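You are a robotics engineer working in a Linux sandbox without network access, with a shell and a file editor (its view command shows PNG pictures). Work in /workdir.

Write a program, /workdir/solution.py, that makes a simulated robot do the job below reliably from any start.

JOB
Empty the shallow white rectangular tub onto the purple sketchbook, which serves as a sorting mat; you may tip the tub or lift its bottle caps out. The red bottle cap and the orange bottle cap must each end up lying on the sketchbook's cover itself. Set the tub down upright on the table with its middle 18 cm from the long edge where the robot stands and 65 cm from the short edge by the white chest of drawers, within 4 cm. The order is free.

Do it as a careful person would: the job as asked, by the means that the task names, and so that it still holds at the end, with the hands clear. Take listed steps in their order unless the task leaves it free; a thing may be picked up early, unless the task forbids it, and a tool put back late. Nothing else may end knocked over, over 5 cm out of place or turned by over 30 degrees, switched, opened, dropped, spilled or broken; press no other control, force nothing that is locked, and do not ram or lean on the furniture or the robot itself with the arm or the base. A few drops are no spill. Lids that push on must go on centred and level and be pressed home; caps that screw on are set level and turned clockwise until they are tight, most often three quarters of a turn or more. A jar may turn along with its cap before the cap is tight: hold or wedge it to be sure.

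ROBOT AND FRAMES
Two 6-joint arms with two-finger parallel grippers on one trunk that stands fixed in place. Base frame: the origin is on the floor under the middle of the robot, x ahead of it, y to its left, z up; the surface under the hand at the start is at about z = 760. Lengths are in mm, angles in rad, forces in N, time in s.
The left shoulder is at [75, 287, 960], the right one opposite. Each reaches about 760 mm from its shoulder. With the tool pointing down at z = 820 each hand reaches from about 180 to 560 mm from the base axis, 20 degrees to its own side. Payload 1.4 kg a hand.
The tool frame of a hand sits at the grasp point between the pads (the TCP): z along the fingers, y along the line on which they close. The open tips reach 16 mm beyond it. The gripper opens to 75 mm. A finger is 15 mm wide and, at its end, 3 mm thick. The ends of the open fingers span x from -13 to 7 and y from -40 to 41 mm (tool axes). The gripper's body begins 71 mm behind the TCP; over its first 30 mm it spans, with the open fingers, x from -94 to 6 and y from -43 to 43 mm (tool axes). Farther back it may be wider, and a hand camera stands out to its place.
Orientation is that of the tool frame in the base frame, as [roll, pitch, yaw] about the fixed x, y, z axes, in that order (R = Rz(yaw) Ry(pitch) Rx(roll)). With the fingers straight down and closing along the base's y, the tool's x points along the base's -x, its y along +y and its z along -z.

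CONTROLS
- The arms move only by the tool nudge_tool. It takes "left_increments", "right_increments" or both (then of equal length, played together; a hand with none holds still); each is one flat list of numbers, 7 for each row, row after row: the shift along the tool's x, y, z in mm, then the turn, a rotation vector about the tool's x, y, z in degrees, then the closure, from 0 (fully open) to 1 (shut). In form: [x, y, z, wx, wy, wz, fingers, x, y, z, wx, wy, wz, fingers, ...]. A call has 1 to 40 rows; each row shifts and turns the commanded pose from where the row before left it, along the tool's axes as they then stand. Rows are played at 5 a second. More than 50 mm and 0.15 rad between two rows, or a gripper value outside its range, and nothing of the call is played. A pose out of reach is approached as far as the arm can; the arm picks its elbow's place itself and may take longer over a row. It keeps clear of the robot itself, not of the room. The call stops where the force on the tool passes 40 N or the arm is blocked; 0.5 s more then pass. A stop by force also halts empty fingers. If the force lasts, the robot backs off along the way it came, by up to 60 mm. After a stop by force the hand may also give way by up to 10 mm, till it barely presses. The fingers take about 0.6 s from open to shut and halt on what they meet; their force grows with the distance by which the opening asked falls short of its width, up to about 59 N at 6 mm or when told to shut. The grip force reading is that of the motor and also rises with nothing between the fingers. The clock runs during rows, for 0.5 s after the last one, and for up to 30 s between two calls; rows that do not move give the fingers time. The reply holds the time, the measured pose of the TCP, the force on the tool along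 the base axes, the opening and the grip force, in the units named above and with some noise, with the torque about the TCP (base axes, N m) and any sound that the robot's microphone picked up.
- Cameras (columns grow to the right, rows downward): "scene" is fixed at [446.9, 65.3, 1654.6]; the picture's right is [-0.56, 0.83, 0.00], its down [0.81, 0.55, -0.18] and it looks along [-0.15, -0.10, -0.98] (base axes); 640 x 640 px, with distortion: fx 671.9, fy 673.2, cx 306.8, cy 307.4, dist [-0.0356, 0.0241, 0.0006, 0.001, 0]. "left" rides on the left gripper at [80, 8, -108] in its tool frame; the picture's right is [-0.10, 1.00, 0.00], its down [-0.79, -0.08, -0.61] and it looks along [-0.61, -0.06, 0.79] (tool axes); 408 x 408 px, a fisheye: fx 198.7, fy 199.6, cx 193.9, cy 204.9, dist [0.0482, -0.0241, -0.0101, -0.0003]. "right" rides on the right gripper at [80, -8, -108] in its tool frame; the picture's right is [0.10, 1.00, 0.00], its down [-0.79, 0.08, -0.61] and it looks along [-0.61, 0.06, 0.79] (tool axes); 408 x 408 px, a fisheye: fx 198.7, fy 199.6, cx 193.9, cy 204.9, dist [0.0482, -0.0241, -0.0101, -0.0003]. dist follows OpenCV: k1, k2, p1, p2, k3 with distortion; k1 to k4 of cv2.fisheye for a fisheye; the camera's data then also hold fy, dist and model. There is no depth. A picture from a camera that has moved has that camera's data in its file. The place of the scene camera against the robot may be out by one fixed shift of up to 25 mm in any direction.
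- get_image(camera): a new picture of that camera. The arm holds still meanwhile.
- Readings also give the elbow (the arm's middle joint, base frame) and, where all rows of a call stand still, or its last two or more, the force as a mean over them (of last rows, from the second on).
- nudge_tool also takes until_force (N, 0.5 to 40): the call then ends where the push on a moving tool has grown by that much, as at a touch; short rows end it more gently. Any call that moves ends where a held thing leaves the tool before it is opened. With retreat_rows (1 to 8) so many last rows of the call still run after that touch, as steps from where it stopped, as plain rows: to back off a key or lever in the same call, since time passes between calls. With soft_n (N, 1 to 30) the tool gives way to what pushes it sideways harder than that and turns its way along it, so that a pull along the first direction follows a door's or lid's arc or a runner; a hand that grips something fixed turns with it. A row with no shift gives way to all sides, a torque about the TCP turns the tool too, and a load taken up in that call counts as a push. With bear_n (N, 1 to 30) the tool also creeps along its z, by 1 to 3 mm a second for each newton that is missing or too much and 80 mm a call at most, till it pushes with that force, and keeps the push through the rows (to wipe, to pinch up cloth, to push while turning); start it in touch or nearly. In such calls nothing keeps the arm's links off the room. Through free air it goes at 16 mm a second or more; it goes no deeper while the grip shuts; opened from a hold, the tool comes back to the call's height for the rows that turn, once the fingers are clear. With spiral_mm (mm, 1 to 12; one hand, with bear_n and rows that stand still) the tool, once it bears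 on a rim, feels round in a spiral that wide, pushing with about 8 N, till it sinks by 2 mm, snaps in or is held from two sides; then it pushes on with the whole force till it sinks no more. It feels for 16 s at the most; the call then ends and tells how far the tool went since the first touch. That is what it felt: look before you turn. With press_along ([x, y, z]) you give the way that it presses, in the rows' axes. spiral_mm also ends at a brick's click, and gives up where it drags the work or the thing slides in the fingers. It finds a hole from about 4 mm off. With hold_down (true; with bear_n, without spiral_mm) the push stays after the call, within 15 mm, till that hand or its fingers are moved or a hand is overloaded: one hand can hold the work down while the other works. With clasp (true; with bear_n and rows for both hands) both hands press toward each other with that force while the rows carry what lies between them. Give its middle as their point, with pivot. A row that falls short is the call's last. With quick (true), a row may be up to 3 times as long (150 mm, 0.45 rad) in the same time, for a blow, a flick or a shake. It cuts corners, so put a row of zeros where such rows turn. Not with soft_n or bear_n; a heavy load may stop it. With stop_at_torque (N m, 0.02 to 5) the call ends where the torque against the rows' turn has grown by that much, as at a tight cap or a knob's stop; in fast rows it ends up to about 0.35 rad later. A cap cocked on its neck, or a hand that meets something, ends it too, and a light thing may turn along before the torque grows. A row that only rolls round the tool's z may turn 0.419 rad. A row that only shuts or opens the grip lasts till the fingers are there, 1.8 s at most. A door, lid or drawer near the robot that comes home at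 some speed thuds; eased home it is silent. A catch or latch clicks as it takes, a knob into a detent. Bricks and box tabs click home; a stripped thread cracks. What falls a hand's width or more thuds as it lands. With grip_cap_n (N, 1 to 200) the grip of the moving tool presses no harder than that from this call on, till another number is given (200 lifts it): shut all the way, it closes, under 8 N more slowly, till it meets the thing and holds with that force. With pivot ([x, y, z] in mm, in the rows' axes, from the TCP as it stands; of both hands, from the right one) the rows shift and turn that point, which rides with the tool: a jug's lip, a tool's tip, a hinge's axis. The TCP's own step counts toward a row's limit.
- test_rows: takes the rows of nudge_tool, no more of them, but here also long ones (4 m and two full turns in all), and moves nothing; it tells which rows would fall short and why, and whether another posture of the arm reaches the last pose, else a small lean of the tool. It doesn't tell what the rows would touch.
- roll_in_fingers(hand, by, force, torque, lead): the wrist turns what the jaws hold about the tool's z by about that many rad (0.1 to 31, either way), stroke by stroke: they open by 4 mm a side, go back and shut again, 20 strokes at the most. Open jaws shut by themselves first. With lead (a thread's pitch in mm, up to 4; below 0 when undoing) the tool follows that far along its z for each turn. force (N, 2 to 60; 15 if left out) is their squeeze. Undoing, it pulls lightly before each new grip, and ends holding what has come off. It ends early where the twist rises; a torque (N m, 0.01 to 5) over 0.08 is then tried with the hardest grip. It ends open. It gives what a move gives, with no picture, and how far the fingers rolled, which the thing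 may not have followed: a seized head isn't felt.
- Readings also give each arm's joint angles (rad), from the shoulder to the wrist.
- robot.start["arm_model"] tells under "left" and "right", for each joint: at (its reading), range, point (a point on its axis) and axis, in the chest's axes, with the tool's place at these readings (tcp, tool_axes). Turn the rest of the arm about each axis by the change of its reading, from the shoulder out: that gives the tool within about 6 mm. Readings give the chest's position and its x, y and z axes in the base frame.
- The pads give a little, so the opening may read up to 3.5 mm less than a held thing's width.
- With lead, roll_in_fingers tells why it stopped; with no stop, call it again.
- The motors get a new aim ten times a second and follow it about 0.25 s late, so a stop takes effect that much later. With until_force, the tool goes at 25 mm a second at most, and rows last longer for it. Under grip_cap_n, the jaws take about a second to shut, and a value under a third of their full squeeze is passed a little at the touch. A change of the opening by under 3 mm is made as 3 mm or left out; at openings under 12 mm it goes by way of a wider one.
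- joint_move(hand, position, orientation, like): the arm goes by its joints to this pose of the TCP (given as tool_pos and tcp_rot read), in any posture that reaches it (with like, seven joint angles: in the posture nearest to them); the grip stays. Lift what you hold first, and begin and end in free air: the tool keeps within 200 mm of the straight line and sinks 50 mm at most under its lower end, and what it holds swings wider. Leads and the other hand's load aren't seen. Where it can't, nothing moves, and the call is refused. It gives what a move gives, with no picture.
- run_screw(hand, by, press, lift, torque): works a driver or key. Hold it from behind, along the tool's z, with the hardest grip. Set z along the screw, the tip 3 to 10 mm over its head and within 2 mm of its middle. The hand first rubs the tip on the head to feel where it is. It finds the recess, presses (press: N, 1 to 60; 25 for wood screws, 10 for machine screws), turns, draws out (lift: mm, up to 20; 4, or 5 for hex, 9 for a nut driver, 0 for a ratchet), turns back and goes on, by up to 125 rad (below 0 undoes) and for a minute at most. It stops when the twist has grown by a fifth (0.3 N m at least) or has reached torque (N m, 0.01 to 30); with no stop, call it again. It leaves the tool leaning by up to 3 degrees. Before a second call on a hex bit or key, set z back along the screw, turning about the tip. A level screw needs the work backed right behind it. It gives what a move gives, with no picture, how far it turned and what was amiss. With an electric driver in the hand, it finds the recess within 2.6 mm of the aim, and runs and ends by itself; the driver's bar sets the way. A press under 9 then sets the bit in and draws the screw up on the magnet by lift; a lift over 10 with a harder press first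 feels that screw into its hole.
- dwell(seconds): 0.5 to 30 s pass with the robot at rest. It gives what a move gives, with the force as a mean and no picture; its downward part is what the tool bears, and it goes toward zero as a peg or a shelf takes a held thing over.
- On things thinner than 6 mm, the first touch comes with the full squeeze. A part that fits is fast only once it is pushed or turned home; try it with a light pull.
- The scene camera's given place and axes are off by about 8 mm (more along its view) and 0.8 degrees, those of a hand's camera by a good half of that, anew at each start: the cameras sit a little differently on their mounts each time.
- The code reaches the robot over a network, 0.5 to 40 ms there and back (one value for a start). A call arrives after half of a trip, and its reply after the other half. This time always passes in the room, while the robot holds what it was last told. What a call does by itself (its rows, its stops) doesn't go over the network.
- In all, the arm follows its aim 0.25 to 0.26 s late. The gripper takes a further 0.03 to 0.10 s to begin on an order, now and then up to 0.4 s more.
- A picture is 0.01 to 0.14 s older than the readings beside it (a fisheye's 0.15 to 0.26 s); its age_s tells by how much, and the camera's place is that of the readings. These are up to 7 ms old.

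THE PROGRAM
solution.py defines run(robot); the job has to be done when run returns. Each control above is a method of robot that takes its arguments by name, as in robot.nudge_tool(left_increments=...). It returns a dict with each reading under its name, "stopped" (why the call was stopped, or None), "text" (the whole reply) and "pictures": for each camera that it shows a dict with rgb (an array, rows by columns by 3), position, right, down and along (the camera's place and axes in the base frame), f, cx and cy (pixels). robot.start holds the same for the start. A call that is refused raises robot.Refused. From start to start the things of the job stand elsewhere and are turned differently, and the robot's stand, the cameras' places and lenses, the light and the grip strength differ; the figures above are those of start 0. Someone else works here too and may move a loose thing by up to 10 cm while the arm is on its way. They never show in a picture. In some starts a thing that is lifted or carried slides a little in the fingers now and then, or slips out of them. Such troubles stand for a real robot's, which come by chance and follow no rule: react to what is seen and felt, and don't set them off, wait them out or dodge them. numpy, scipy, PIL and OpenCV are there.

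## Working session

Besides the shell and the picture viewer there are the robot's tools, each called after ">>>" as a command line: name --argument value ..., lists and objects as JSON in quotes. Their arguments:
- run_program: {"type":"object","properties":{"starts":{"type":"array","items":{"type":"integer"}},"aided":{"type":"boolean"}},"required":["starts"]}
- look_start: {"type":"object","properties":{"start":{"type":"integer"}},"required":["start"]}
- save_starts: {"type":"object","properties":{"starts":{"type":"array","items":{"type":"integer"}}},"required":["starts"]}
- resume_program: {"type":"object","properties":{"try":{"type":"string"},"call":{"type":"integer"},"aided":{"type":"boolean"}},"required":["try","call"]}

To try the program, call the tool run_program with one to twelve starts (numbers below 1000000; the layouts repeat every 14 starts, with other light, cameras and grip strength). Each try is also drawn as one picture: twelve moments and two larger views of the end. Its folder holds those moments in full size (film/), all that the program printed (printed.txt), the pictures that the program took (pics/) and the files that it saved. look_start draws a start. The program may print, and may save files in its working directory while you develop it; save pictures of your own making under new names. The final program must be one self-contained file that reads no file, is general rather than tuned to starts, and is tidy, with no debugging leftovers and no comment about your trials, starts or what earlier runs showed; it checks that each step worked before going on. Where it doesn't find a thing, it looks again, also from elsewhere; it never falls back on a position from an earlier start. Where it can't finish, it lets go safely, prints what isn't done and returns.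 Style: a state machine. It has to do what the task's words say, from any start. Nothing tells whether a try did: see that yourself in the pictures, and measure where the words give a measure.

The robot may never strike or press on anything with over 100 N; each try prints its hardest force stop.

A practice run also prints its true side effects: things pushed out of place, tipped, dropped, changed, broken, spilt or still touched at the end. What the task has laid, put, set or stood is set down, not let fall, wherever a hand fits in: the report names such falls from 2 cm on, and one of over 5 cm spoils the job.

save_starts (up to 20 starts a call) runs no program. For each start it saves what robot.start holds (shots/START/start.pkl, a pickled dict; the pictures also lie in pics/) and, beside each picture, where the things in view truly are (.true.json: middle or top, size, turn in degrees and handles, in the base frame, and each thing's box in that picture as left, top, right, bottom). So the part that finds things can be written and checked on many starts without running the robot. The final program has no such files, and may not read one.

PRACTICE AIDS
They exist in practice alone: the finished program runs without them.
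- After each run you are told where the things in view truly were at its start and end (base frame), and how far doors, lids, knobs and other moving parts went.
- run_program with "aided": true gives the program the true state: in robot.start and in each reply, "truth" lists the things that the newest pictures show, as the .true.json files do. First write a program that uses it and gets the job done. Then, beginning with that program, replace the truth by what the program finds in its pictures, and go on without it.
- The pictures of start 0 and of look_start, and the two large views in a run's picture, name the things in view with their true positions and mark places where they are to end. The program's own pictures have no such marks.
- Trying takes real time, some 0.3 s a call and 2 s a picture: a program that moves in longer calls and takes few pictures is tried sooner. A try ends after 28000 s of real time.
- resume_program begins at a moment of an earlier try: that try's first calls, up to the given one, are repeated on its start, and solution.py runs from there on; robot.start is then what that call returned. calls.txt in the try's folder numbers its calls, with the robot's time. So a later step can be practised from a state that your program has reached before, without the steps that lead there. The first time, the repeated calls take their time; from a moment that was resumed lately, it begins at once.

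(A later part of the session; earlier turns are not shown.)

>>> run_program --starts '[100,101,102,103,104,105,106,107,108,109]' --aided false

```text
start 100: the program ran to its end; ended at 135 s after 104 calls; force stops 0; side effects: none; picture: runs/028_start100/film.png
truly, at the start (base frame, mm): bottle cap middle [320.0, 160.0, 768.0], turned -90.0 degrees; sketchbook middle [523.0, 185.0, 766.0], turned 164.0 degrees; bottle cap middle [330.0, 100.0, 770.0], turned -90.0 degrees; cap tub middle [330.0, 130.0, 775.0], turned -90.0 degrees; craft table top [580.0, -200.0, 760.0], turned -90.0 degrees; postcard-size canvas board middle [515.0, 425.0, 762.0], turned -95.0 degrees; bottle cap middle [520.0, 0.0, 766.0], turned -90.0 degrees; pen cap middle [625.0, 393.0, 766.0], turned 5.0 degrees; sketch pen middle [620.0, 446.0, 765.0], turned 5.0 degrees; paint jar lid middle [590.0, 15.0, 765.0], turned -70.0 degrees; violet paint jar middle [555.0, -217.0, 779.0], turned -98.0 degrees; grass painting middle [561.0, -201.0, 760.0], its own corners [[487.0, -97.0, 760.0], [490.0, -308.0, 760.0], [638.0, -305.0, 760.0], [637.0, -95.0, 760.0]], 100% lying open; mixing cup middle [533.0, -287.0, 775.0], turned -90.0 degrees; wide flat paintbrush middle [513.0, -321.0, 794.0], turned 66.0 degrees; paint jar lid middle [665.0, -15.0, 794.0], turned -80.0 degrees; desk fan vanes middle [793.0, 337.0, 1025.0], turned to 0.0 degrees (shut 0.0, open 180.0)
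truly, at the end (base frame, mm): bottle cap middle [488.0, 163.0, 779.0], turned -59.0 degrees; sketchbook middle [523.0, 185.0, 766.0], turned 164.0 degrees; bottle cap middle [510.0, 243.0, 781.0], turned -38.0 degrees; cap tub middle [357.0, -98.0, 775.0], turned -90.0 degrees; craft table top [580.0, -200.0, 760.0], turned -90.0 degrees; wide flat paintbrush middle [513.0, -321.0, 794.0], turned 66.0 degrees; postcard-size canvas board middle [515.0, 425.0, 762.0], turned -95.0 degrees; mixing cup middle [533.0, -287.0, 775.0], turned -90.0 degrees; violet paint jar middle [555.0, -217.0, 779.0], turned -98.0 degrees; grass painting middle [561.0, -201.0, 760.0], its own corners [[487.0, -97.0, 760.0], [490.0, -308.0, 760.0], [638.0, -305.0, 760.0], [637.0, -95.0, 760.0]], 100% lying open; spare mixing cup middle [560.0, -505.0, 775.0], turned -50.0 degrees; pen cap middle [625.0, 393.0, 766.0], turned 5.0 degrees; sketch pen middle [620.0, 446.0, 765.0], turned 5.0 degrees; round paintbrush middle [572.0, -600.0, 771.0], turned 0.0 degrees
truly, parts that move: desk fan vanes turns from 0 (shut) to 180 (open) degrees: 0 at the start, 0 to 0 on the way, 0 at the end; desk fan speed dial turns from 0 (shut) to 120 (open) degrees: 0 at the start, 0 to 0 on the way, 0 at the end
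the tub's place is at [ 354. -106.]
done: both caps lie on the sketchbook, the tub stands 4 mm from its place

start 101: the program ran to its end; ended at 141 s after 106 calls; force stops 0; side effects: none; picture: runs/028_start101/film.png
truly, at the start (base frame, mm): bottle cap middle [370.0, 160.0, 768.0], turned -90.0 degrees; sketchbook middle [582.0, 176.0, 766.0], turned -1.0 degrees; bottle cap middle [380.0, 100.0, 770.0], turned -90.0 degrees; cap tub middle [380.0, 130.0, 775.0], turned -90.0 degrees; craft table top [630.0, -200.0, 760.0], turned -90.0 degrees; bottle cap middle [570.0, 0.0, 766.0], turned -90.0 degrees; postcard-size canvas board middle [565.0, 425.0, 762.0], turned -95.0 degrees; violet paint jar middle [605.0, -217.0, 779.0], turned -98.0 degrees; paint jar lid middle [640.0, 15.0, 765.0], turned -70.0 degrees; grass painting middle [611.0, -200.0, 760.0], its own corners [[537.0, -97.0, 760.0], [540.0, -308.0, 760.0], [688.0, -304.0, 760.0], [687.0, -95.0, 760.0]], 100% lying open; wide flat paintbrush middle [563.0, -321.0, 794.0], turned 66.0 degrees; mixing cup middle [583.0, -287.0, 775.0], turned -90.0 degrees; pen cap middle [675.0, 393.0, 766.0], turned 5.0 degrees
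truly, at the end (base frame, mm): bottle cap middle [568.0, 223.0, 779.0], turned -99.0 degrees; sketchbook middle [582.0, 176.0, 766.0], turned -1.0 degrees; bottle cap middle [568.0, 161.0, 781.0], turned -85.0 degrees; cap tub middle [407.0, -93.0, 775.0], turned -90.0 degrees; craft table top [630.0, -200.0, 760.0], turned -90.0 degrees; wide flat paintbrush middle [563.0, -321.0, 794.0], turned 66.0 degrees; postcard-size canvas board middle [565.0, 425.0, 762.0], turned -95.0 degrees; mixing cup middle [583.0, -287.0, 775.0], turned -90.0 degrees; violet paint jar middle [605.0, -217.0, 779.0], turned -98.0 degrees; grass painting middle [611.0, -200.0, 760.0], its own corners [[537.0, -97.0, 760.0], [540.0, -308.0, 760.0], [688.0, -304.0, 760.0], [687.0, -95.0, 760.0]], 100% lying open; spare mixing cup middle [610.0, -505.0, 775.0], turned -50.0 degrees
truly, parts that move: desk fan speed dial turns from 0 (shut) to 120 (open) degrees: 0 at the start, 0 to 0 on the way, 0 at the end; desk fan vanes turns from 0 (shut) to 180 (open) degrees: 0 at the start, 0 to 0 on the way, 0 at the end
the tub's place is at [405. -96.]
done: both caps lie on the sketchbook, the tub stands 1 mm from its place

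start 102: the program ran to its end; ended at 135 s after 103 calls; force stops 0; side effects: none; picture: runs/028_start102/film.png
truly, at the start (base frame, mm): bottle cap middle [370.0, 160.0, 768.0], turned -90.0 degrees; sketchbook middle [573.0, 190.0, 766.0], turned 1.0 degrees; bottle cap middle [380.0, 100.0, 770.0], turned -90.0 degrees; cap tub middle [380.0, 130.0, 775.0], turned -90.0 degrees; craft table top [630.0, -200.0, 760.0], turned -90.0 degrees; bottle cap middle [570.0, 0.0, 766.0], turned -90.0 degrees; postcard-size canvas board middle [565.0, 425.0, 762.0], turned -95.0 degrees; paint jar lid middle [640.0, 15.0, 765.0], turned -70.0 degrees; violet paint jar middle [605.0, -217.0, 779.0], turned -98.0 degrees; wide flat paintbrush middle [563.0, -321.0, 794.0], turned 66.0 degrees; pen cap middle [675.0, 393.0, 766.0], turned 5.0 degrees; grass painting middle [611.0, -201.0, 760.0], its own corners [[537.0, -97.0, 760.0], [540.0, -308.0, 760.0], [688.0, -305.0, 760.0], [687.0, -95.0, 760.0]], 100% lying open
truly, at the end (base frame, mm): bottle cap middle [547.0, 234.0, 779.0], turned -68.0 degrees; sketchbook middle [573.0, 189.0, 766.0], turned 2.0 degrees; bottle cap middle [542.0, 155.0, 781.0], turned -47.0 degrees; cap tub middle [408.0, -101.0, 775.0], turned -90.0 degrees; craft table top [630.0, -200.0, 760.0], turned -90.0 degrees; wide flat paintbrush middle [563.0, -321.0, 794.0], turned 66.0 degrees; postcard-size canvas board middle [565.0, 425.0, 762.0], turned -95.0 degrees; mixing cup middle [583.0, -287.0, 775.0], turned -90.0 degrees; violet paint jar middle [605.0, -217.0, 779.0], turned -98.0 degrees; grass painting middle [611.0, -201.0, 760.0], its own corners [[537.0, -97.0, 760.0], [540.0, -308.0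, 760.0], [688.0, -305.0, 760.0], [687.0, -95.0, 760.0]], 100% lying open; spare mixing cup middle [610.0, -505.0, 775.0], turned -50.0 degrees
truly, parts that move: pen drawer slides from 0 (shut) to 320 (open) mm: 0 at the start, 0 to 0 on the way, 0 at the end; desk fan speed dial turns from 0 (shut) to 120 (open) degrees: 0 at the start, 0 to 0 on the way, 0 at the end
the tub's place is at [ 406. -102.]
done: both caps lie on the sketchbook, the tub stands 8 mm from its place

start 103: the program ran to its end; ended at 138 s after 102 calls; force stops 0; side effects: none; picture: runs/028_start103/film.png
truly, at the start (base frame, mm): bottle cap middle [420.0, 110.0, 768.0], turned -90.0 degrees; sketchbook middle [603.0, 106.0, 766.0], turned -177.0 degrees; bottle cap middle [430.0, 50.0, 770.0], turned -90.0 degrees; cap tub middle [430.0, 80.0, 775.0], turned -90.0 degrees; craft table top [680.0, -250.0, 760.0], turned -90.0 degrees; postcard-size canvas board middle [615.0, 375.0, 762.0], turned -95.0 degrees; bottle cap middle [620.0, -50.0, 766.0], turned -90.0 degrees; pen cap middle [725.0, 343.0, 766.0], turned 5.0 degrees; paint jar lid middle [690.0, -35.0, 765.0], turned -70.0 degrees; violet paint jar middle [655.0, -267.0, 779.0], turned -98.0 degrees; grass painting middle [661.0, -250.0, 760.0], its own corners [[587.0, -147.0, 760.0], [590.0, -358.0, 760.0], [738.0, -354.0, 760.0], [737.0, -145.0, 760.0]], 100% lying open; sketch pen middle [720.0, 396.0, 765.0], turned 5.0 degrees; wide flat paintbrush middle [613.0, -371.0, 794.0], turned 66.0 degrees; mixing cup middle [633.0, -337.0, 775.0], turned -90.0 degrees
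truly, at the end (base frame, mm): bottle cap middle [572.0, 163.0, 779.0], turned -105.0 degrees; sketchbook middle [603.0, 106.0, 766.0], turned -177.0 degrees; bottle cap middle [569.0, 84.0, 781.0], turned -52.0 degrees; cap tub middle [458.0, -152.0, 775.0], turned -91.0 degrees; craft table top [680.0, -250.0, 760.0], turned -90.0 degrees; wide flat paintbrush middle [613.0, -371.0, 794.0], turned 66.0 degrees; postcard-size canvas board middle [615.0, 375.0, 762.0], turned -95.0 degrees; mixing cup middle [633.0, -337.0, 775.0], turned -90.0 degrees; pen drawer middle [504.0, 130.0, 656.0], slid to 0.0 (shut 0.0, open 320.0); violet paint jar middle [655.0, -267.0, 779.0], turned -98.0 degrees
truly, parts that move: pen drawer slides from 0 (shut) to 320 (open) mm: 0 at the start, 0 to 0 on the way, 0 at the end; desk fan speed dial turns from 0 (shut) to 120 (open) degrees: 0 at the start, 0 to 0 on the way, 0 at the end; desk fan vanes turns from 0 (shut) to 180 (open) degrees: 0 at the start, 0 to 0 on the way, 0 at the end
the tub's place is at [ 458. -144.]
done: both caps lie on the sketchbook, the tub stands 2 mm from its place

start 104: the program ran to its end; ended at 132 s after 101 calls; force stops 0; side effects: none; picture: runs/028_start104/film.png
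truly, at the start (base frame, mm): bottle cap middle [370.0, 110.0, 768.0], turned -90.0 degrees; sketchbook middle [570.0, 121.0, 766.0], turned 92.0 degrees; bottle cap middle [380.0, 50.0, 770.0], turned -90.0 degrees; cap tub middle [380.0, 80.0, 775.0], turned -90.0 degrees; craft table top [630.0, -250.0, 760.0], turned -90.0 degrees; bottle cap middle [570.0, -50.0, 766.0], turned -90.0 degrees; violet paint jar middle [605.0, -267.0, 779.0], turned -98.0 degrees; grass painting middle [611.0, -251.0, 760.0], its own corners [[537.0, -147.0, 760.0], [540.0, -358.0, 760.0], [688.0, -355.0, 760.0], [687.0, -145.0, 760.0]], 100% lying open; wide flat paintbrush middle [563.0, -371.0, 794.0], turned 66.0 degrees; mixing cup middle [583.0, -337.0, 775.0], turned -90.0 degrees; paint jar lid middle [640.0, -35.0, 765.0], turned -70.0 degrees; postcard-size canvas board middle [565.0, 375.0, 762.0], turned -95.0 degrees
truly, at the end (base frame, mm): bottle cap middle [511.0, 150.0, 779.0], turned -68.0 degrees; sketchbook middle [570.0, 121.0, 766.0], turned 92.0 degrees; bottle cap middle [515.0, 86.0, 781.0], turned -66.0 degrees; cap tub middle [414.0, -133.0, 775.0], turned -89.0 degrees; craft table top [630.0, -250.0, 760.0], turned -90.0 degrees; wide flat paintbrush middle [563.0, -371.0, 794.0], turned 66.0 degrees; postcard-size canvas board middle [565.0, 375.0, 762.0], turned -95.0 degrees; mixing cup middle [583.0, -337.0, 775.0], turned -90.0 degrees; violet paint jar middle [605.0, -267.0, 779.0], turned -98.0 degrees; grass painting middle [611.0, -251.0, 760.0], its own corners [[537.0, -147.0, 760.0], [540.0, -358.0, 760.0], [688.0, -355.0, 760.0], [687.0, -145.0, 760.0]], 100% lying open; spare mixing cup middle [610.0, -555.0, 775.0], turned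 -50.0 degrees
truly, parts that move: pen drawer slides from 0 (shut) to 320 (open) mm: 0 at the start, 0 to 0 on the way, 0 at the end; desk fan speed dial turns from 0 (shut) to 120 (open) degrees: 0 at the start, 0 to 0 on the way, 0 at the end
the tub's place is at [ 402. -150.]
done: both caps lie on the sketchbook, the tub stands 7 mm from its place

start 105: the program ran to its end; ended at 142 s after 102 calls; force stops 0; side effects: none; picture: runs/028_start105/film.png
truly, at the start (base frame, mm): bottle cap middle [420.0, 160.0, 768.0], turned -90.0 degrees; sketchbook middle [614.0, 174.0, 766.0], turned -176.0 degrees; bottle cap middle [430.0, 100.0, 770.0], turned -90.0 degrees; cap tub middle [430.0, 130.0, 775.0], turned -90.0 degrees; craft table top [680.0, -200.0, 760.0], turned -90.0 degrees; pen drawer middle [504.0, 180.0, 656.0], slid to 0.0 (shut 0.0, open 320.0); bottle cap middle [620.0, 0.0, 766.0], turned -90.0 degrees; postcard-size canvas board middle [615.0, 425.0, 762.0], turned -95.0 degrees
truly, at the end (base frame, mm): bottle cap middle [576.0, 215.0, 779.0], turned -99.0 degrees; sketchbook middle [614.0, 174.0, 766.0], turned -176.0 degrees; bottle cap middle [587.0, 132.0, 781.0], turned -78.0 degrees; cap tub middle [460.0, -94.0, 775.0], turned -90.0 degrees; craft table top [680.0, -200.0, 760.0], turned -90.0 degrees; wide flat paintbrush middle [613.0, -321.0, 794.0], turned 66.0 degrees; postcard-size canvas board middle [615.0, 425.0, 762.0], turned -95.0 degrees; pen drawer middle [504.0, 180.0, 656.0], slid to 0.0 (shut 0.0, open 320.0); mixing cup middle [633.0, -287.0, 775.0], turned -90.0 degrees; violet paint jar middle [655.0, -217.0, 779.0], turned -98.0 degrees; spare paint drawer middle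 [503.0, -580.0, 656.0], slid to 0.0 (shut 0.0, open 320.0)
truly, parts that move: pen drawer slides from 0 (shut) to 320 (open) mm: 0 at the start, 0 to 0 on the way, 0 at the end; spare paint drawer slides from 0 (shut) to 320 (open) mm: 0 at the start, 0 to 0 on the way, 0 at the end; desk fan speed dial turns from 0 (shut) to 120 (open) degrees: 0 at the start, 0 to 0 on the way, 0 at the end; desk fan vanes turns from 0 (shut) to 180 (open) degrees: 0 at the start, 0 to 0 on the way, 0 at the end
the tub's place is at [456. -97.]
done: both caps lie on the sketchbook, the tub stands 3 mm from its place

start 106: the program ran to its end; ended at 134 s after 99 calls; force stops 0; side effects: none; picture: runs/028_start106/film.png
truly, at the start (base frame, mm): bottle cap middle [420.0, 60.0, 768.0], turned -90.0 degrees; sketchbook middle [616.0, 54.0, 766.0], turned 94.0 degrees; bottle cap middle [430.0, 0.0, 770.0], turned -90.0 degrees; cap tub middle [430.0, 30.0, 775.0], turned -90.0 degrees; craft table top [680.0, -300.0, 760.0], turned -90.0 degrees; bottle cap middle [620.0, -100.0, 766.0], turned -90.0 degrees; violet paint jar middle [655.0, -317.0, 779.0], turned -98.0 degrees; grass painting middle [661.0, -301.0, 760.0], its own corners [[587.0, -197.0, 760.0], [590.0, -408.0, 760.0], [738.0, -405.0, 760.0], [737.0, -195.0, 760.0]], 100% lying open; paint jar lid middle [690.0, -85.0, 765.0], turned -70.0 degrees; postcard-size canvas board middle [615.0, 325.0, 762.0], turned -95.0 degrees; wide flat paintbrush middle [613.0, -421.0, 794.0], turned 66.0 degrees; mixing cup middle [633.0, -387.0, 775.0], turned -90.0 degrees; paint jar lid middle [765.0, -115.0, 794.0], turned -80.0 degrees; white paint jar middle [765.0, -115.0, 779.0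], turned -80.0 degrees
truly, at the end (base frame, mm): bottle cap middle [555.0, 81.0, 779.0], turned -103.0 degrees; sketchbook middle [616.0, 54.0, 766.0], turned 94.0 degrees; bottle cap middle [561.0, 14.0, 781.0], turned -72.0 degrees; cap tub middle [464.0, -195.0, 775.0], turned -89.0 degrees; craft table top [680.0, -300.0, 760.0], turned -90.0 degrees; wide flat paintbrush middle [613.0, -421.0, 794.0], turned 66.0 degrees; postcard-size canvas board middle [615.0, 325.0, 762.0], turned -95.0 degrees; mixing cup middle [633.0, -387.0, 775.0], turned -90.0 degrees; violet paint jar middle [655.0, -317.0, 779.0], turned -98.0 degrees; grass painting middle [661.0, -301.0, 760.0], its own corners [[587.0, -197.0, 760.0], [590.0, -408.0, 760.0], [738.0, -405.0, 760.0], [737.0, -195.0, 760.0]], 100% lying open
truly, parts that move: desk fan speed dial turns from 0 (shut) to 120 (open) degrees: 0 at the start, 0 to 0 on the way, 0 at the end
the tub's place is at [ 458. -197.]
done: both caps lie on the sketchbook, the tub stands 4 mm from its place

start 107: the program ran to its end; ended at 139 s after 103 calls; force stops 0; side effects: none; picture: runs/028_start107/film.png
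truly, at the start (base frame, mm): bottle cap middle [420.0, 110.0, 768.0], turned -90.0 degrees; sketchbook middle [603.0, 95.0, 766.0], turned -89.0 degrees; bottle cap middle [430.0, 50.0, 770.0], turned -90.0 degrees; cap tub middle [430.0, 80.0, 775.0], turned -90.0 degrees; craft table top [680.0, -250.0, 760.0], turned -90.0 degrees; bottle cap middle [620.0, -50.0, 766.0], turned -90.0 degrees; postcard-size canvas board middle [615.0, 375.0, 762.0], turned -95.0 degrees; violet paint jar middle [655.0, -267.0, 779.0], turned -98.0 degrees; grass painting middle [661.0, -251.0, 760.0], its own corners [[587.0, -147.0, 760.0], [590.0, -358.0, 760.0], [738.0, -355.0, 760.0], [737.0, -145.0, 760.0]], 100% lying open; wide flat paintbrush middle [613.0, -371.0, 794.0], turned 66.0 degrees; mixing cup middle [633.0, -337.0, 775.0], turned -90.0 degrees; paint jar lid middle [690.0, -35.0, 765.0], turned -70.0 degrees
truly, at the end (base frame, mm): bottle cap middle [546.0, 121.0, 779.0], turned -99.0 degrees; sketchbook middle [603.0, 95.0, 766.0], turned -89.0 degrees; bottle cap middle [541.0, 52.0, 781.0], turned -48.0 degrees; cap tub middle [462.0, -158.0, 775.0], turned -90.0 degrees; craft table top [680.0, -250.0, 760.0], turned -90.0 degrees; wide flat paintbrush middle [613.0, -371.0, 794.0], turned 66.0 degrees; postcard-size canvas board middle [615.0, 375.0, 762.0], turned -95.0 degrees; mixing cup middle [633.0, -337.0, 775.0], turned -90.0 degrees; pen drawer middle [504.0, 130.0, 656.0], slid to 0.0 (shut 0.0, open 320.0); violet paint jar middle [655.0, -267.0, 779.0], turned -98.0 degrees; grass painting middle [661.0, -251.0, 760.0], its own corners [[587.0, -147.0, 760.0], [590.0, -358.0, 760.0], [738.0, -355.0, 760.0], [737.0, -145.0, 760.0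]], 100% lying open
truly, parts that move: pen drawer slides from 0 (shut) to 320 (open) mm: 0 at the start, 0 to 0 on the way, 0 at the end; desk fan speed dial turns from 0 (shut) to 120 (open) degrees: 0 at the start, 0 to 0 on the way, 0 at the end
the tub's place is at [ 459. -157.]
done: both caps lie on the sketchbook, the tub stands 8 mm from its place

start 108: the program ran to its end; ended at 132 s after 104 calls; force stops 0; side effects: none; picture: runs/028_start108/film.png
truly, at the start (base frame, mm): bottle cap middle [320.0, 110.0, 768.0], turned -90.0 degrees; sketchbook middle [526.0, 121.0, 766.0], turned 3.0 degrees; bottle cap middle [330.0, 50.0, 770.0], turned -90.0 degrees; cap tub middle [330.0, 80.0, 775.0], turned -90.0 degrees; craft table top [580.0, -250.0, 760.0], turned -90.0 degrees; bottle cap middle [520.0, -50.0, 766.0], turned -90.0 degrees; postcard-size canvas board middle [515.0, 375.0, 762.0], turned -95.0 degrees; paint jar lid middle [590.0, -35.0, 765.0], turned -70.0 degrees; violet paint jar middle [555.0, -267.0, 779.0], turned -98.0 degrees; grass painting middle [561.0, -251.0, 760.0], its own corners [[487.0, -147.0, 760.0], [490.0, -358.0, 760.0], [638.0, -355.0, 760.0], [637.0, -145.0, 760.0]], 100% lying open; wide flat paintbrush middle [513.0, -371.0, 794.0], turned 66.0 degrees; mixing cup middle [533.0, -337.0, 775.0], turned -90.0 degrees; pen cap middle [625.0, 343.0, 766.0], turned 5.0 degrees
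truly, at the end (base frame, mm): bottle cap middle [497.0, 182.0, 779.0], turned -61.0 degrees; sketchbook middle [526.0, 121.0, 766.0], turned 3.0 degrees; bottle cap middle [505.0, 116.0, 781.0], turned -66.0 degrees; cap tub middle [359.0, -156.0, 775.0], turned -90.0 degrees; craft table top [580.0, -250.0, 760.0], turned -90.0 degrees; wide flat paintbrush middle [513.0, -371.0, 794.0], turned 66.0 degrees; postcard-size canvas board middle [515.0, 375.0, 762.0], turned -95.0 degrees; mixing cup middle [533.0, -337.0, 775.0], turned -90.0 degrees; violet paint jar middle [555.0, -267.0, 779.0], turned -98.0 degrees; grass painting middle [561.0, -251.0, 760.0], its own corners [[487.0, -147.0, 760.0], [490.0, -358.0, 760.0], [638.0, -355.0, 760.0], [637.0, -145.0, 760.0]], 100% lying open; pen cap middle [625.0, 343.0, 766.0], turned 5.0 degrees; sketch pen middle [620.0, 396.0, 765.0], turned 5.0 degrees; spare mixing cup middle [560.0, -555.0, 775.0], turned -50.0 degrees; bottle cap middle [520.0, -50.0, 766.0], turned -90.0 degrees
truly, parts that move: desk fan speed dial turns from 0 (shut) to 120 (open) degrees: 0 at the start, 0 to 0 on the way, 0 at the end
the tub's place is at [ 356. -150.]
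done: both caps lie on the sketchbook, the tub stands 3 mm from its place

start 109: the program ran to its end; ended at 140 s after 107 calls; force stops 0; side effects: none; picture: runs/028_start109/film.png
truly, at the start (base frame, mm): bottle cap middle [370.0, 110.0, 768.0], turned -90.0 degrees; sketchbook middle [577.0, 123.0, 766.0], turned 165.0 degrees; bottle cap middle [380.0, 50.0, 770.0], turned -90.0 degrees; cap tub middle [380.0, 80.0, 775.0], turned -90.0 degrees; craft table top [630.0, -250.0, 760.0], turned -90.0 degrees; bottle cap middle [570.0, -50.0, 766.0], turned -90.0 degrees; violet paint jar middle [605.0, -267.0, 779.0], turned -98.0 degrees; grass painting middle [611.0, -251.0, 760.0], its own corners [[537.0, -147.0, 760.0], [540.0, -358.0, 760.0], [688.0, -355.0, 760.0], [687.0, -145.0, 760.0]], 100% lying open; paint jar lid middle [640.0, -35.0, 765.0], turned -70.0 degrees; wide flat paintbrush middle [563.0, -371.0, 794.0], turned 66.0 degrees; mixing cup middle [583.0, -337.0, 775.0], turned -90.0 degrees; postcard-size canvas board middle [565.0, 375.0, 762.0], turned -95.0 degrees; paint jar lid middle [715.0, -65.0, 794.0], turned -80.0 degrees; white paint jar middle [715.0, -65.0, 779.0], turned -80.0 degrees
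truly, at the end (base frame, mm): bottle cap middle [559.0, 173.0, 779.0], turned -64.0 degrees; sketchbook middle [577.0, 123.0, 766.0], turned 165.0 degrees; bottle cap middle [537.0, 96.0, 781.0], turned -44.0 degrees; cap tub middle [409.0, -145.0, 775.0], turned -91.0 degrees; craft table top [630.0, -250.0, 760.0], turned -90.0 degrees; wide flat paintbrush middle [563.0, -371.0, 794.0], turned 66.0 degrees; postcard-size canvas board middle [565.0, 375.0, 762.0], turned -95.0 degrees; mixing cup middle [583.0, -337.0, 775.0], turned -90.0 degrees; violet paint jar middle [605.0, -267.0, 779.0], turned -98.0 degrees; grass painting middle [611.0, -251.0, 760.0], its own corners [[537.0, -147.0, 760.0], [540.0, -358.0, 760.0], [688.0, -355.0, 760.0], [687.0, -145.0, 760.0]], 100% lying open; spare mixing cup middle [610.0, -555.0, 775.0], turned -50.0 degrees
truly, parts that move: pen drawer slides from 0 (shut) to 320 (open) mm: 0 at the start, 0 to 0 on the way, 0 at the end; desk fan speed dial turns from 0 (shut) to 120 (open) degrees: 0 at the start, 0 to 0 on the way, 0 at the end
the tub's place is at [ 402. -152.]
done: both caps lie on the sketchbook, the tub stands 5 mm from its place
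```

```bash
cd /workdir && sed -n 420,800p solution.py
```

```text
class Chain:
    """An arm's joints, to tell which poses it reaches with room to spare."""

    def __init__(self, start, side):
        model = start["arm_model"][side]
        chest, origin = np.array(start["chest axes"]).T, np.array(start["chest position"])
        used = [i for i, axis in enumerate(model["axis"]) if any(axis)]
        self.at = np.array(model["at"])[used]
        self.low, self.high = (np.array(model["range"])[used] + [0.1, -0.1]).T
        self.low[2] = 0.55              # the elbow stays bent
        self.points = np.array(model["point"])[used] @ chest.T + origin
        self.axes = np.array(model["axis"])[used] @ chest.T
        self.position = chest @ model["tcp"] + origin
        self.rotation = chest @ np.array(model["tool_axes"]).T

    def bearing(self, xy):
        return np.arctan2(xy[1] - self.points[0, 1], xy[0] - self.points[0, 0])

    def reaches(self, position, rotation):
        if min(position[0], (position + rotation @ CAMERA)[0]) < CLEAR_OF_TRUNK:
            return False
        angles = self.at.copy()
        for _ in range(25):
            spin, offset, axes, points = np.eye(3), np.zeros(3), [], []
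            for point, axis, change in zip(self.points, self.axes, angles - self.at):
                axes.append(spin @ axis)
                points.append(spin @ point + offset)
                spin = spin @ turn(axis * change)
                offset = points[-1] - spin @ point
            tcp = spin @ self.position + offset
            error = np.r_[position - tcp, 200 * turn_vector(rotation @ (spin @ self.rotation).T)]
            if np.linalg.norm(error) < 1:
                return True
            jacobian = np.vstack([np.cross(axes, tcp - np.array(points)).T, 200 * np.array(axes).T])
            step = np.linalg.solve(jacobian.T @ jacobian + 100 * np.eye(6), jacobian.T @ error)
            angles = np.clip(angles + step / max(1, np.abs(step).max() / 0.5), self.low, self.high)
        return False


class Arm:
    """One arm. Its poses are the motors' readings, corrected by the tilt and the height that
    its camera last showed."""

    def __init__(self, robot, side):
        self.robot, self.side = robot, side
        self.outward = 1 if side == "left" else -1
        self.chain = Chain(robot.start, side)
        self.tilt, self.rise = np.zeros(3), 0.0
        self.camera_offset = np.zeros(3)
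        self.closure = 0.0
        self.read(robot.start)
        self.aim_here()

    def read(self, reply):
        self.read_position = np.array(reply[f"{self.side}_tool_pos"], float)
        self.read_rotation = Rotation.from_euler("xyz", reply[f"{self.side}_tcp_rot"]).as_matrix()
        self.opening = reply[f"{self.side}_opening"]

    def aim_here(self):
        self.aim_position, self.aim_rotation = self.read_position, self.read_rotation

    @property
    def position(self):
        return self.read_position + self.rise * UP

    @property
    def rotation(self):
        return turn(self.tilt) @ self.read_rotation

    @property
    def pad(self):
        return self.position + self.rotation @ PAD

    @property
    def tip_height(self):
        return (self.position + self.rotation @ FINGERTIP)[2]

    def reaches(self, position, rotation):
        return self.chain.reaches(position - self.rise * UP, turn(-self.tilt) @ rotation)

    def play(self, rows, **options):
        for first in range(0, len(rows), 40):
            flat = [float(v) for row in rows[first:first + 40] for v in (*row, self.closure)]
            reply = self.robot.nudge_tool(**{f"{self.side}_increments": flat}, **options)
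            self.read(reply)
            if reply["stopped"]:
                self.aim_here()
                raise Setback(reply["stopped"])

    def nudge(self, shift, spin=np.zeros(3), speed=SLOW):
        """Shift the aim (base axes) and turn it (tool axes), then come to rest."""
        count = int(np.ceil(max(1, np.linalg.norm(shift) / (ROW_TIME * speed), np.linalg.norm(spin) / ROW_TURN)))
        rows = []
        for _ in range(count):
            rows.append(np.r_[shift @ self.aim_rotation, np.degrees(spin)] / count)
            self.aim_rotation = self.aim_rotation @ turn(spin / count)
        self.aim_position = self.aim_position + shift
        self.play(rows + [np.zeros(6)])

    def move(self, position, rotation=None, speed=SLOW):
        wanted = self.aim_rotation if rotation is None else turn(-self.tilt) @ rotation
        self.nudge(position - self.rise * UP - self.aim_position,
                   turn_vector(self.aim_rotation.T @ wanted), speed)
        if np.linalg.norm(self.position - position) > 25:
            self.aim_here()
            raise Setback(f"the {self.side} hand fell short of {position.round()}")

    def settle(self, position, within):
        """Work off what friction leaves of the way to a place; in smaller steps once it overshoots."""
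        gain = 1.0
        for _ in range(4):
            error = position - self.position
            lead = self.aim_position + error - (position - self.rise * UP)
            if np.linalg.norm(error) < within or np.linalg.norm(lead) > 16:
                return
            self.nudge(gain * error, speed=CREEPING)
            if (position - self.position) @ error < 0:
                gain /= 2

    def lift(self, tip_height):
        """Go straight up until the fingertips are at least this high."""
        if self.tip_height < tip_height:
            self.move(self.position + (tip_height - self.tip_height) * UP)
        for _ in range(3):
            if self.tip_height < tip_height - 3:
                self.nudge((tip_height - self.tip_height) * UP, speed=2 * CREEPING)

    def touch_down(self, drop):
        """Go down until the tool rests lightly on something that lies about `drop` below it."""
        expected = self.read_position[2] - drop
        self.nudge((expected - 4 - self.aim_position[2]) * UP, speed=GENTLE)
        while self.read_position[2] > expected - 20:
            before = self.read_position[2]
            if before - self.aim_position[2] > 20:
                break
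            self.nudge(-4 * UP, speed=GENTLE)
            if before - self.read_position[2] < 1.2 and self.read_position[2] - self.aim_position[2] > 10:
                break
        self.nudge(max(0.0, self.read_position[2] - self.aim_position[2] - 5) * UP)

    def rest(self, rows, **options):
        self.play([np.zeros(6)] * rows, **options)

    def open_to(self, opening):
        self.closure = 1 - min(opening, FULL_OPENING) / FULL_OPENING
        self.rest(2)

    def shut(self, force):
        self.closure = 1.0
        self.rest(4, grip_cap_n=force)

    def park(self, place=PARKING[0]):
        goal = np.array(place) * [1, self.outward, 1]
        if np.linalg.norm(self.position - goal) > 20:
            self.lift(TRAVEL_Z)
            self.move(goal, tool_rotation(0, 0), FAST)

    def view(self):
        picture = self.robot.get_image(camera=self.side)["pictures"][self.side]
        fingers = [self.read_position + (FINGER + [0, self.opening / 2, 0]) * [1, side, 1] @ self.read_rotation.T
                   for side in (-1, 1)]
        view = View(picture, self.read_rotation @ self.camera_offset, self.read_position, fingers)
        return view.corrected(self.tilt, self.rise)

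    def calibrate(self):
        """Find where the camera sits from where it sees the open fingertips."""
        view = self.view()
        tips = [self.position + self.rotation @ (FINGERTIP + [0, side * (self.opening / 2 + 2), 0])
                for side in (-1, 1)]
        pixels = [view.fingertip(view.pixels(tip)) for tip in tips]
        if any(pixel is None for pixel in pixels):
            return False
        across = np.array([np.eye(3) - np.outer(ray, ray) for ray in view.rays(pixels)])
        sides = np.concatenate([a @ (tip - view.position) for a, tip in zip(across, tips)])
        offset = np.linalg.lstsq(np.vstack(across), sides, rcond=None)[0]
        if np.abs(np.vstack(across) @ offset - sides).max() > 1.5 or np.linalg.norm(offset) > 25:
            return False
        self.camera_offset = self.camera_offset + offset @ self.rotation
        return True


# ---------------------------------------------------------------------------- the job

@dataclass(frozen=True)
class Hold:
    """A way to hold the hand at a place."""
    arm: Arm
    xy: np.ndarray
    yaw: float
    lean: float
    opening: float

    @property
    def rotation(self):
        return tool_rotation(self.yaw, self.lean)

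    def position(self, tip_height):
        """The TCP's place with the pads over xy and the fingertips at this height."""
        pad, tip = self.rotation @ PAD, self.rotation @ FINGERTIP
        return at_height(self.xy - pad[:2], tip_height - tip[2])

    def reachable(self):
        return all(self.arm.reaches(self.position(z), self.rotation) for z in (HOVER_Z, TABLE_Z))

    def clearance(self, tip_height, things):
        """The least gap between the hand and these things, the tub being hollow."""
        points = self.position(tip_height) + hand_points(self.opening) @ self.rotation.T
        gaps = [ROOM]
        for thing in things:
            distance = thing.distance(points[points[:, 2] < thing.top + 4])
            within = thing.shape is TUB and thing.distance(self.xy) < 0
            gaps.extend(-distance - TUB_WALL if within else distance)
        return min(gaps)

    def hidden(self, cap, things):
        """How much of a cap's top these things hide from the camera when the fingers are round it."""
        camera = self.position(cap.base) + self.rotation @ CAMERA
        sight = at_height(cap.xy, cap.top) - camera
        gaps = [thing.room(meet_level(camera, sight, thing.top), cap.xy) for thing in things if thing.top > cap.top]
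        return np.clip(cap.shape.width / 2 - min(gaps, default=np.inf), 0, cap.shape.width)

    def resembles(self, other):
        return self.arm is other.arm and apart(self.xy, other.xy) < 25 and abs(self.yaw - other.yaw) < 0.6


def cheapest_reachable(costed_holds):
    return next((hold for _, hold in sorted(costed_holds, key=lambda pair: pair[0]) if hold.reachable()), None)


class State(Enum):
    CALIBRATE = auto()
    MEASURE_TABLE = auto()
    SURVEY = auto()
    APPROACH_CAP = auto()
    DRAG_CAP = auto()
    GRIP_CAP = auto()
    CARRY_CAP = auto()
    LAY_CAP = auto()
    APPROACH_TUB = auto()
    GRIP_TUB = auto()
    CARRY_TUB = auto()
    SET_TUB = auto()
    LET_GO = auto()
    FINISH = auto()


class Job:
    """The state machine. Each state is the method of its name, which returns the next state or
    raises Setback; a setback leads through LET_GO to a new survey."""

    def __init__(self, robot):
        self.robot = robot
        self.left, self.right = self.arms = Arm(robot, "left"), Arm(robot, "right")
        self.things = {}                    # where each thing was last seen
        self.missing = set(SHAPES)          # what the last survey didn't find
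        self.scene_shift = np.zeros(2)      # from the scene camera's places to the hands'
        self.scene_tub = None
        self.goal = None
        self.tries = {shape: 0 for shape in (TUB, *CAPS)}
        self.target = None                  # the shape that is being moved
        self.hold = None
        self.carried_at = None              # how far the held thing's foot is below the fingertips
        self.destination = None             # where the tub is being taken
        self.pinch = None                   # the view and the tub when the fingers shut on it
        self.failed_holds = []
        self.setbacks = 0

    def run(self):
        state = State.CALIBRATE
        while state is not State.FINISH:
            try:
                state = getattr(self, state.name.lower())()
            except (Setback, self.robot.Refused, ValueError) as trouble:
                print(f"{state.name}: {trouble}")
                self.setbacks += 1
                if self.hold is not None:
                    self.failed_holds.append(self.hold)
                stuck = state is State.LET_GO and self.setbacks > MAX_SETBACKS
                state = State.FINISH if stuck else State.LET_GO
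        self.report()

    # -- finding things

    def floor_at(self, xy):
        """The height of what a cap with its middle at this place would lie on."""
        for shape, height in ((TUB, TUB_WALL), (BOOK, BOOK.height)):
            if shape in self.things and self.things[shape].distance(xy) < RED.width / 4:
                return TABLE_Z + height
        return TABLE_Z

    def spots(self, view, shape):
        """Rough poses of a thing, the likelier first. A hand's camera seeks it much as it was;
        the tub is first sought round the caps, since other things are as white."""
        last, yaws = self.things.get(shape), np.radians(np.arange(0, 180, 5))
        tracked = last is not None and view.hand is not None and shape not in self.missing
        if shape is TUB:
            last = last or next((self.things[cap] for cap in CAPS if cap in self.things), None)
        areas = [(last.xy, 140)] if last else []
        if tracked:
            yaws = last.yaw + np.radians(np.arange(-30, 31, 5))
        else:
            areas.append((WORK_AREA, 150 if shape is TUB else 500))
        for around, radius in areas:
            if not shape.is_round:
                yield view.search(shape, TABLE_Z, around, radius, yaws)
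            elif tracked:
                yield replace(last, xy=view.search(shape, last.base, around, radius).xy)
            else:
                xy = view.search(shape, self.floor_at(around), around, radius).xy
                yield view.attitude(view.search(shape, self.floor_at(xy), xy, 40))

    def measure(self, view, shapes):
        """Note the poses of those of these things that a view shows; returns their shapes."""
        found = set()
        for shape in shapes:
            for rough in self.spots(view, shape):
                thing, _ = view.fit(rough)
                if view.confirms(thing):
                    self.things[shape] = thing
                    found.add(shape)
                    break
        return found

    def true_view(self, arm):
        """A hand's view, with the tilt and the height at which the tub or the sketchbook,
        whichever is nearer, shows in its true shape. The arm is corrected likewise.
        Only the tub, from right above, tells the height."""
        view = arm.view()
        near = {shape: self.things[shape].distance(arm.pad) for shape in (TUB, BOOK) if shape in self.things}
        for shape in sorted(near, key=near.get):
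            free = 3 if shape is TUB and near[TUB] < 20 and arm.tip_height < HOVER_Z + 20 else 2
            guesses = [view.corrected(tilt, arm.rise) for tilt in TILT_GUESSES]
            fits = [guess.fit(next(self.spots(guess, shape)), free) for guess in guesses]
            fits = [(guess.support(thing), guess) for thing, guess in fits if guess.confirms(thing)]
            if fits:
                _, view = max(fits, key=lambda fit: fit[0])
                arm.tilt, arm.rise = view.tilt, view.rise
                break
        return view

    def look(self, arm, shapes):
        """Measure things with a hand's camera. The tub also ties the scene camera to the hands."""
        found = self.measure(self.true_view(arm), shapes)
        if TUB in found and self.scene_tub is not None:
            change = self.things[TUB].xy - self.scene_tub
            if np.linalg.norm(self.scene_shift + change) < 45:
                self.scene_shift = self.scene_shift + change
                for shape in self.things.keys() - found:
                    self.things[shape] = replace(self.things[shape], xy=self.things[shape].xy + change)
        self.scene_tub = None
        return found

    def look_from_above(self):
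        view = View(self.robot.get_image(camera="scene")["pictures"]["scene"], at_height(self.scene_shift, 0.0))
        if TUB not in self.things:
            self.measure(view, CAPS)
        found = self.measure(view, SHAPES)
        self.scene_tub = self.things[TUB].xy if TUB in found else None
        return found

    def others(self, shape):
        return [thing for thing in self.things.values() if thing.shape is not shape]

    def near(self, xy):
        return [shape for shape in SHAPES if shape in self.things and self.things[shape].distance(xy) < 55]

    def on_cover(self, shape):
        if self.missing & {shape, BOOK}:
            return False
        cap = self.things[shape]
        return (self.things[BOOK].distance(cap.xy) < -shape.width / 2 - 2
                and all(other.distance(cap.xy) > 8 for other in self.others(shape) if other.shape is not BOOK))

    def tub_error(self):
        return np.inf if TUB in self.missing or self.goal is None else apart(self.things[TUB].xy, self.goal)

    # -- planning

    def choose_target(self):
        """The caps go first; but the tub makes way for one that lies beside it or can't be had."""
        waits = {}
```

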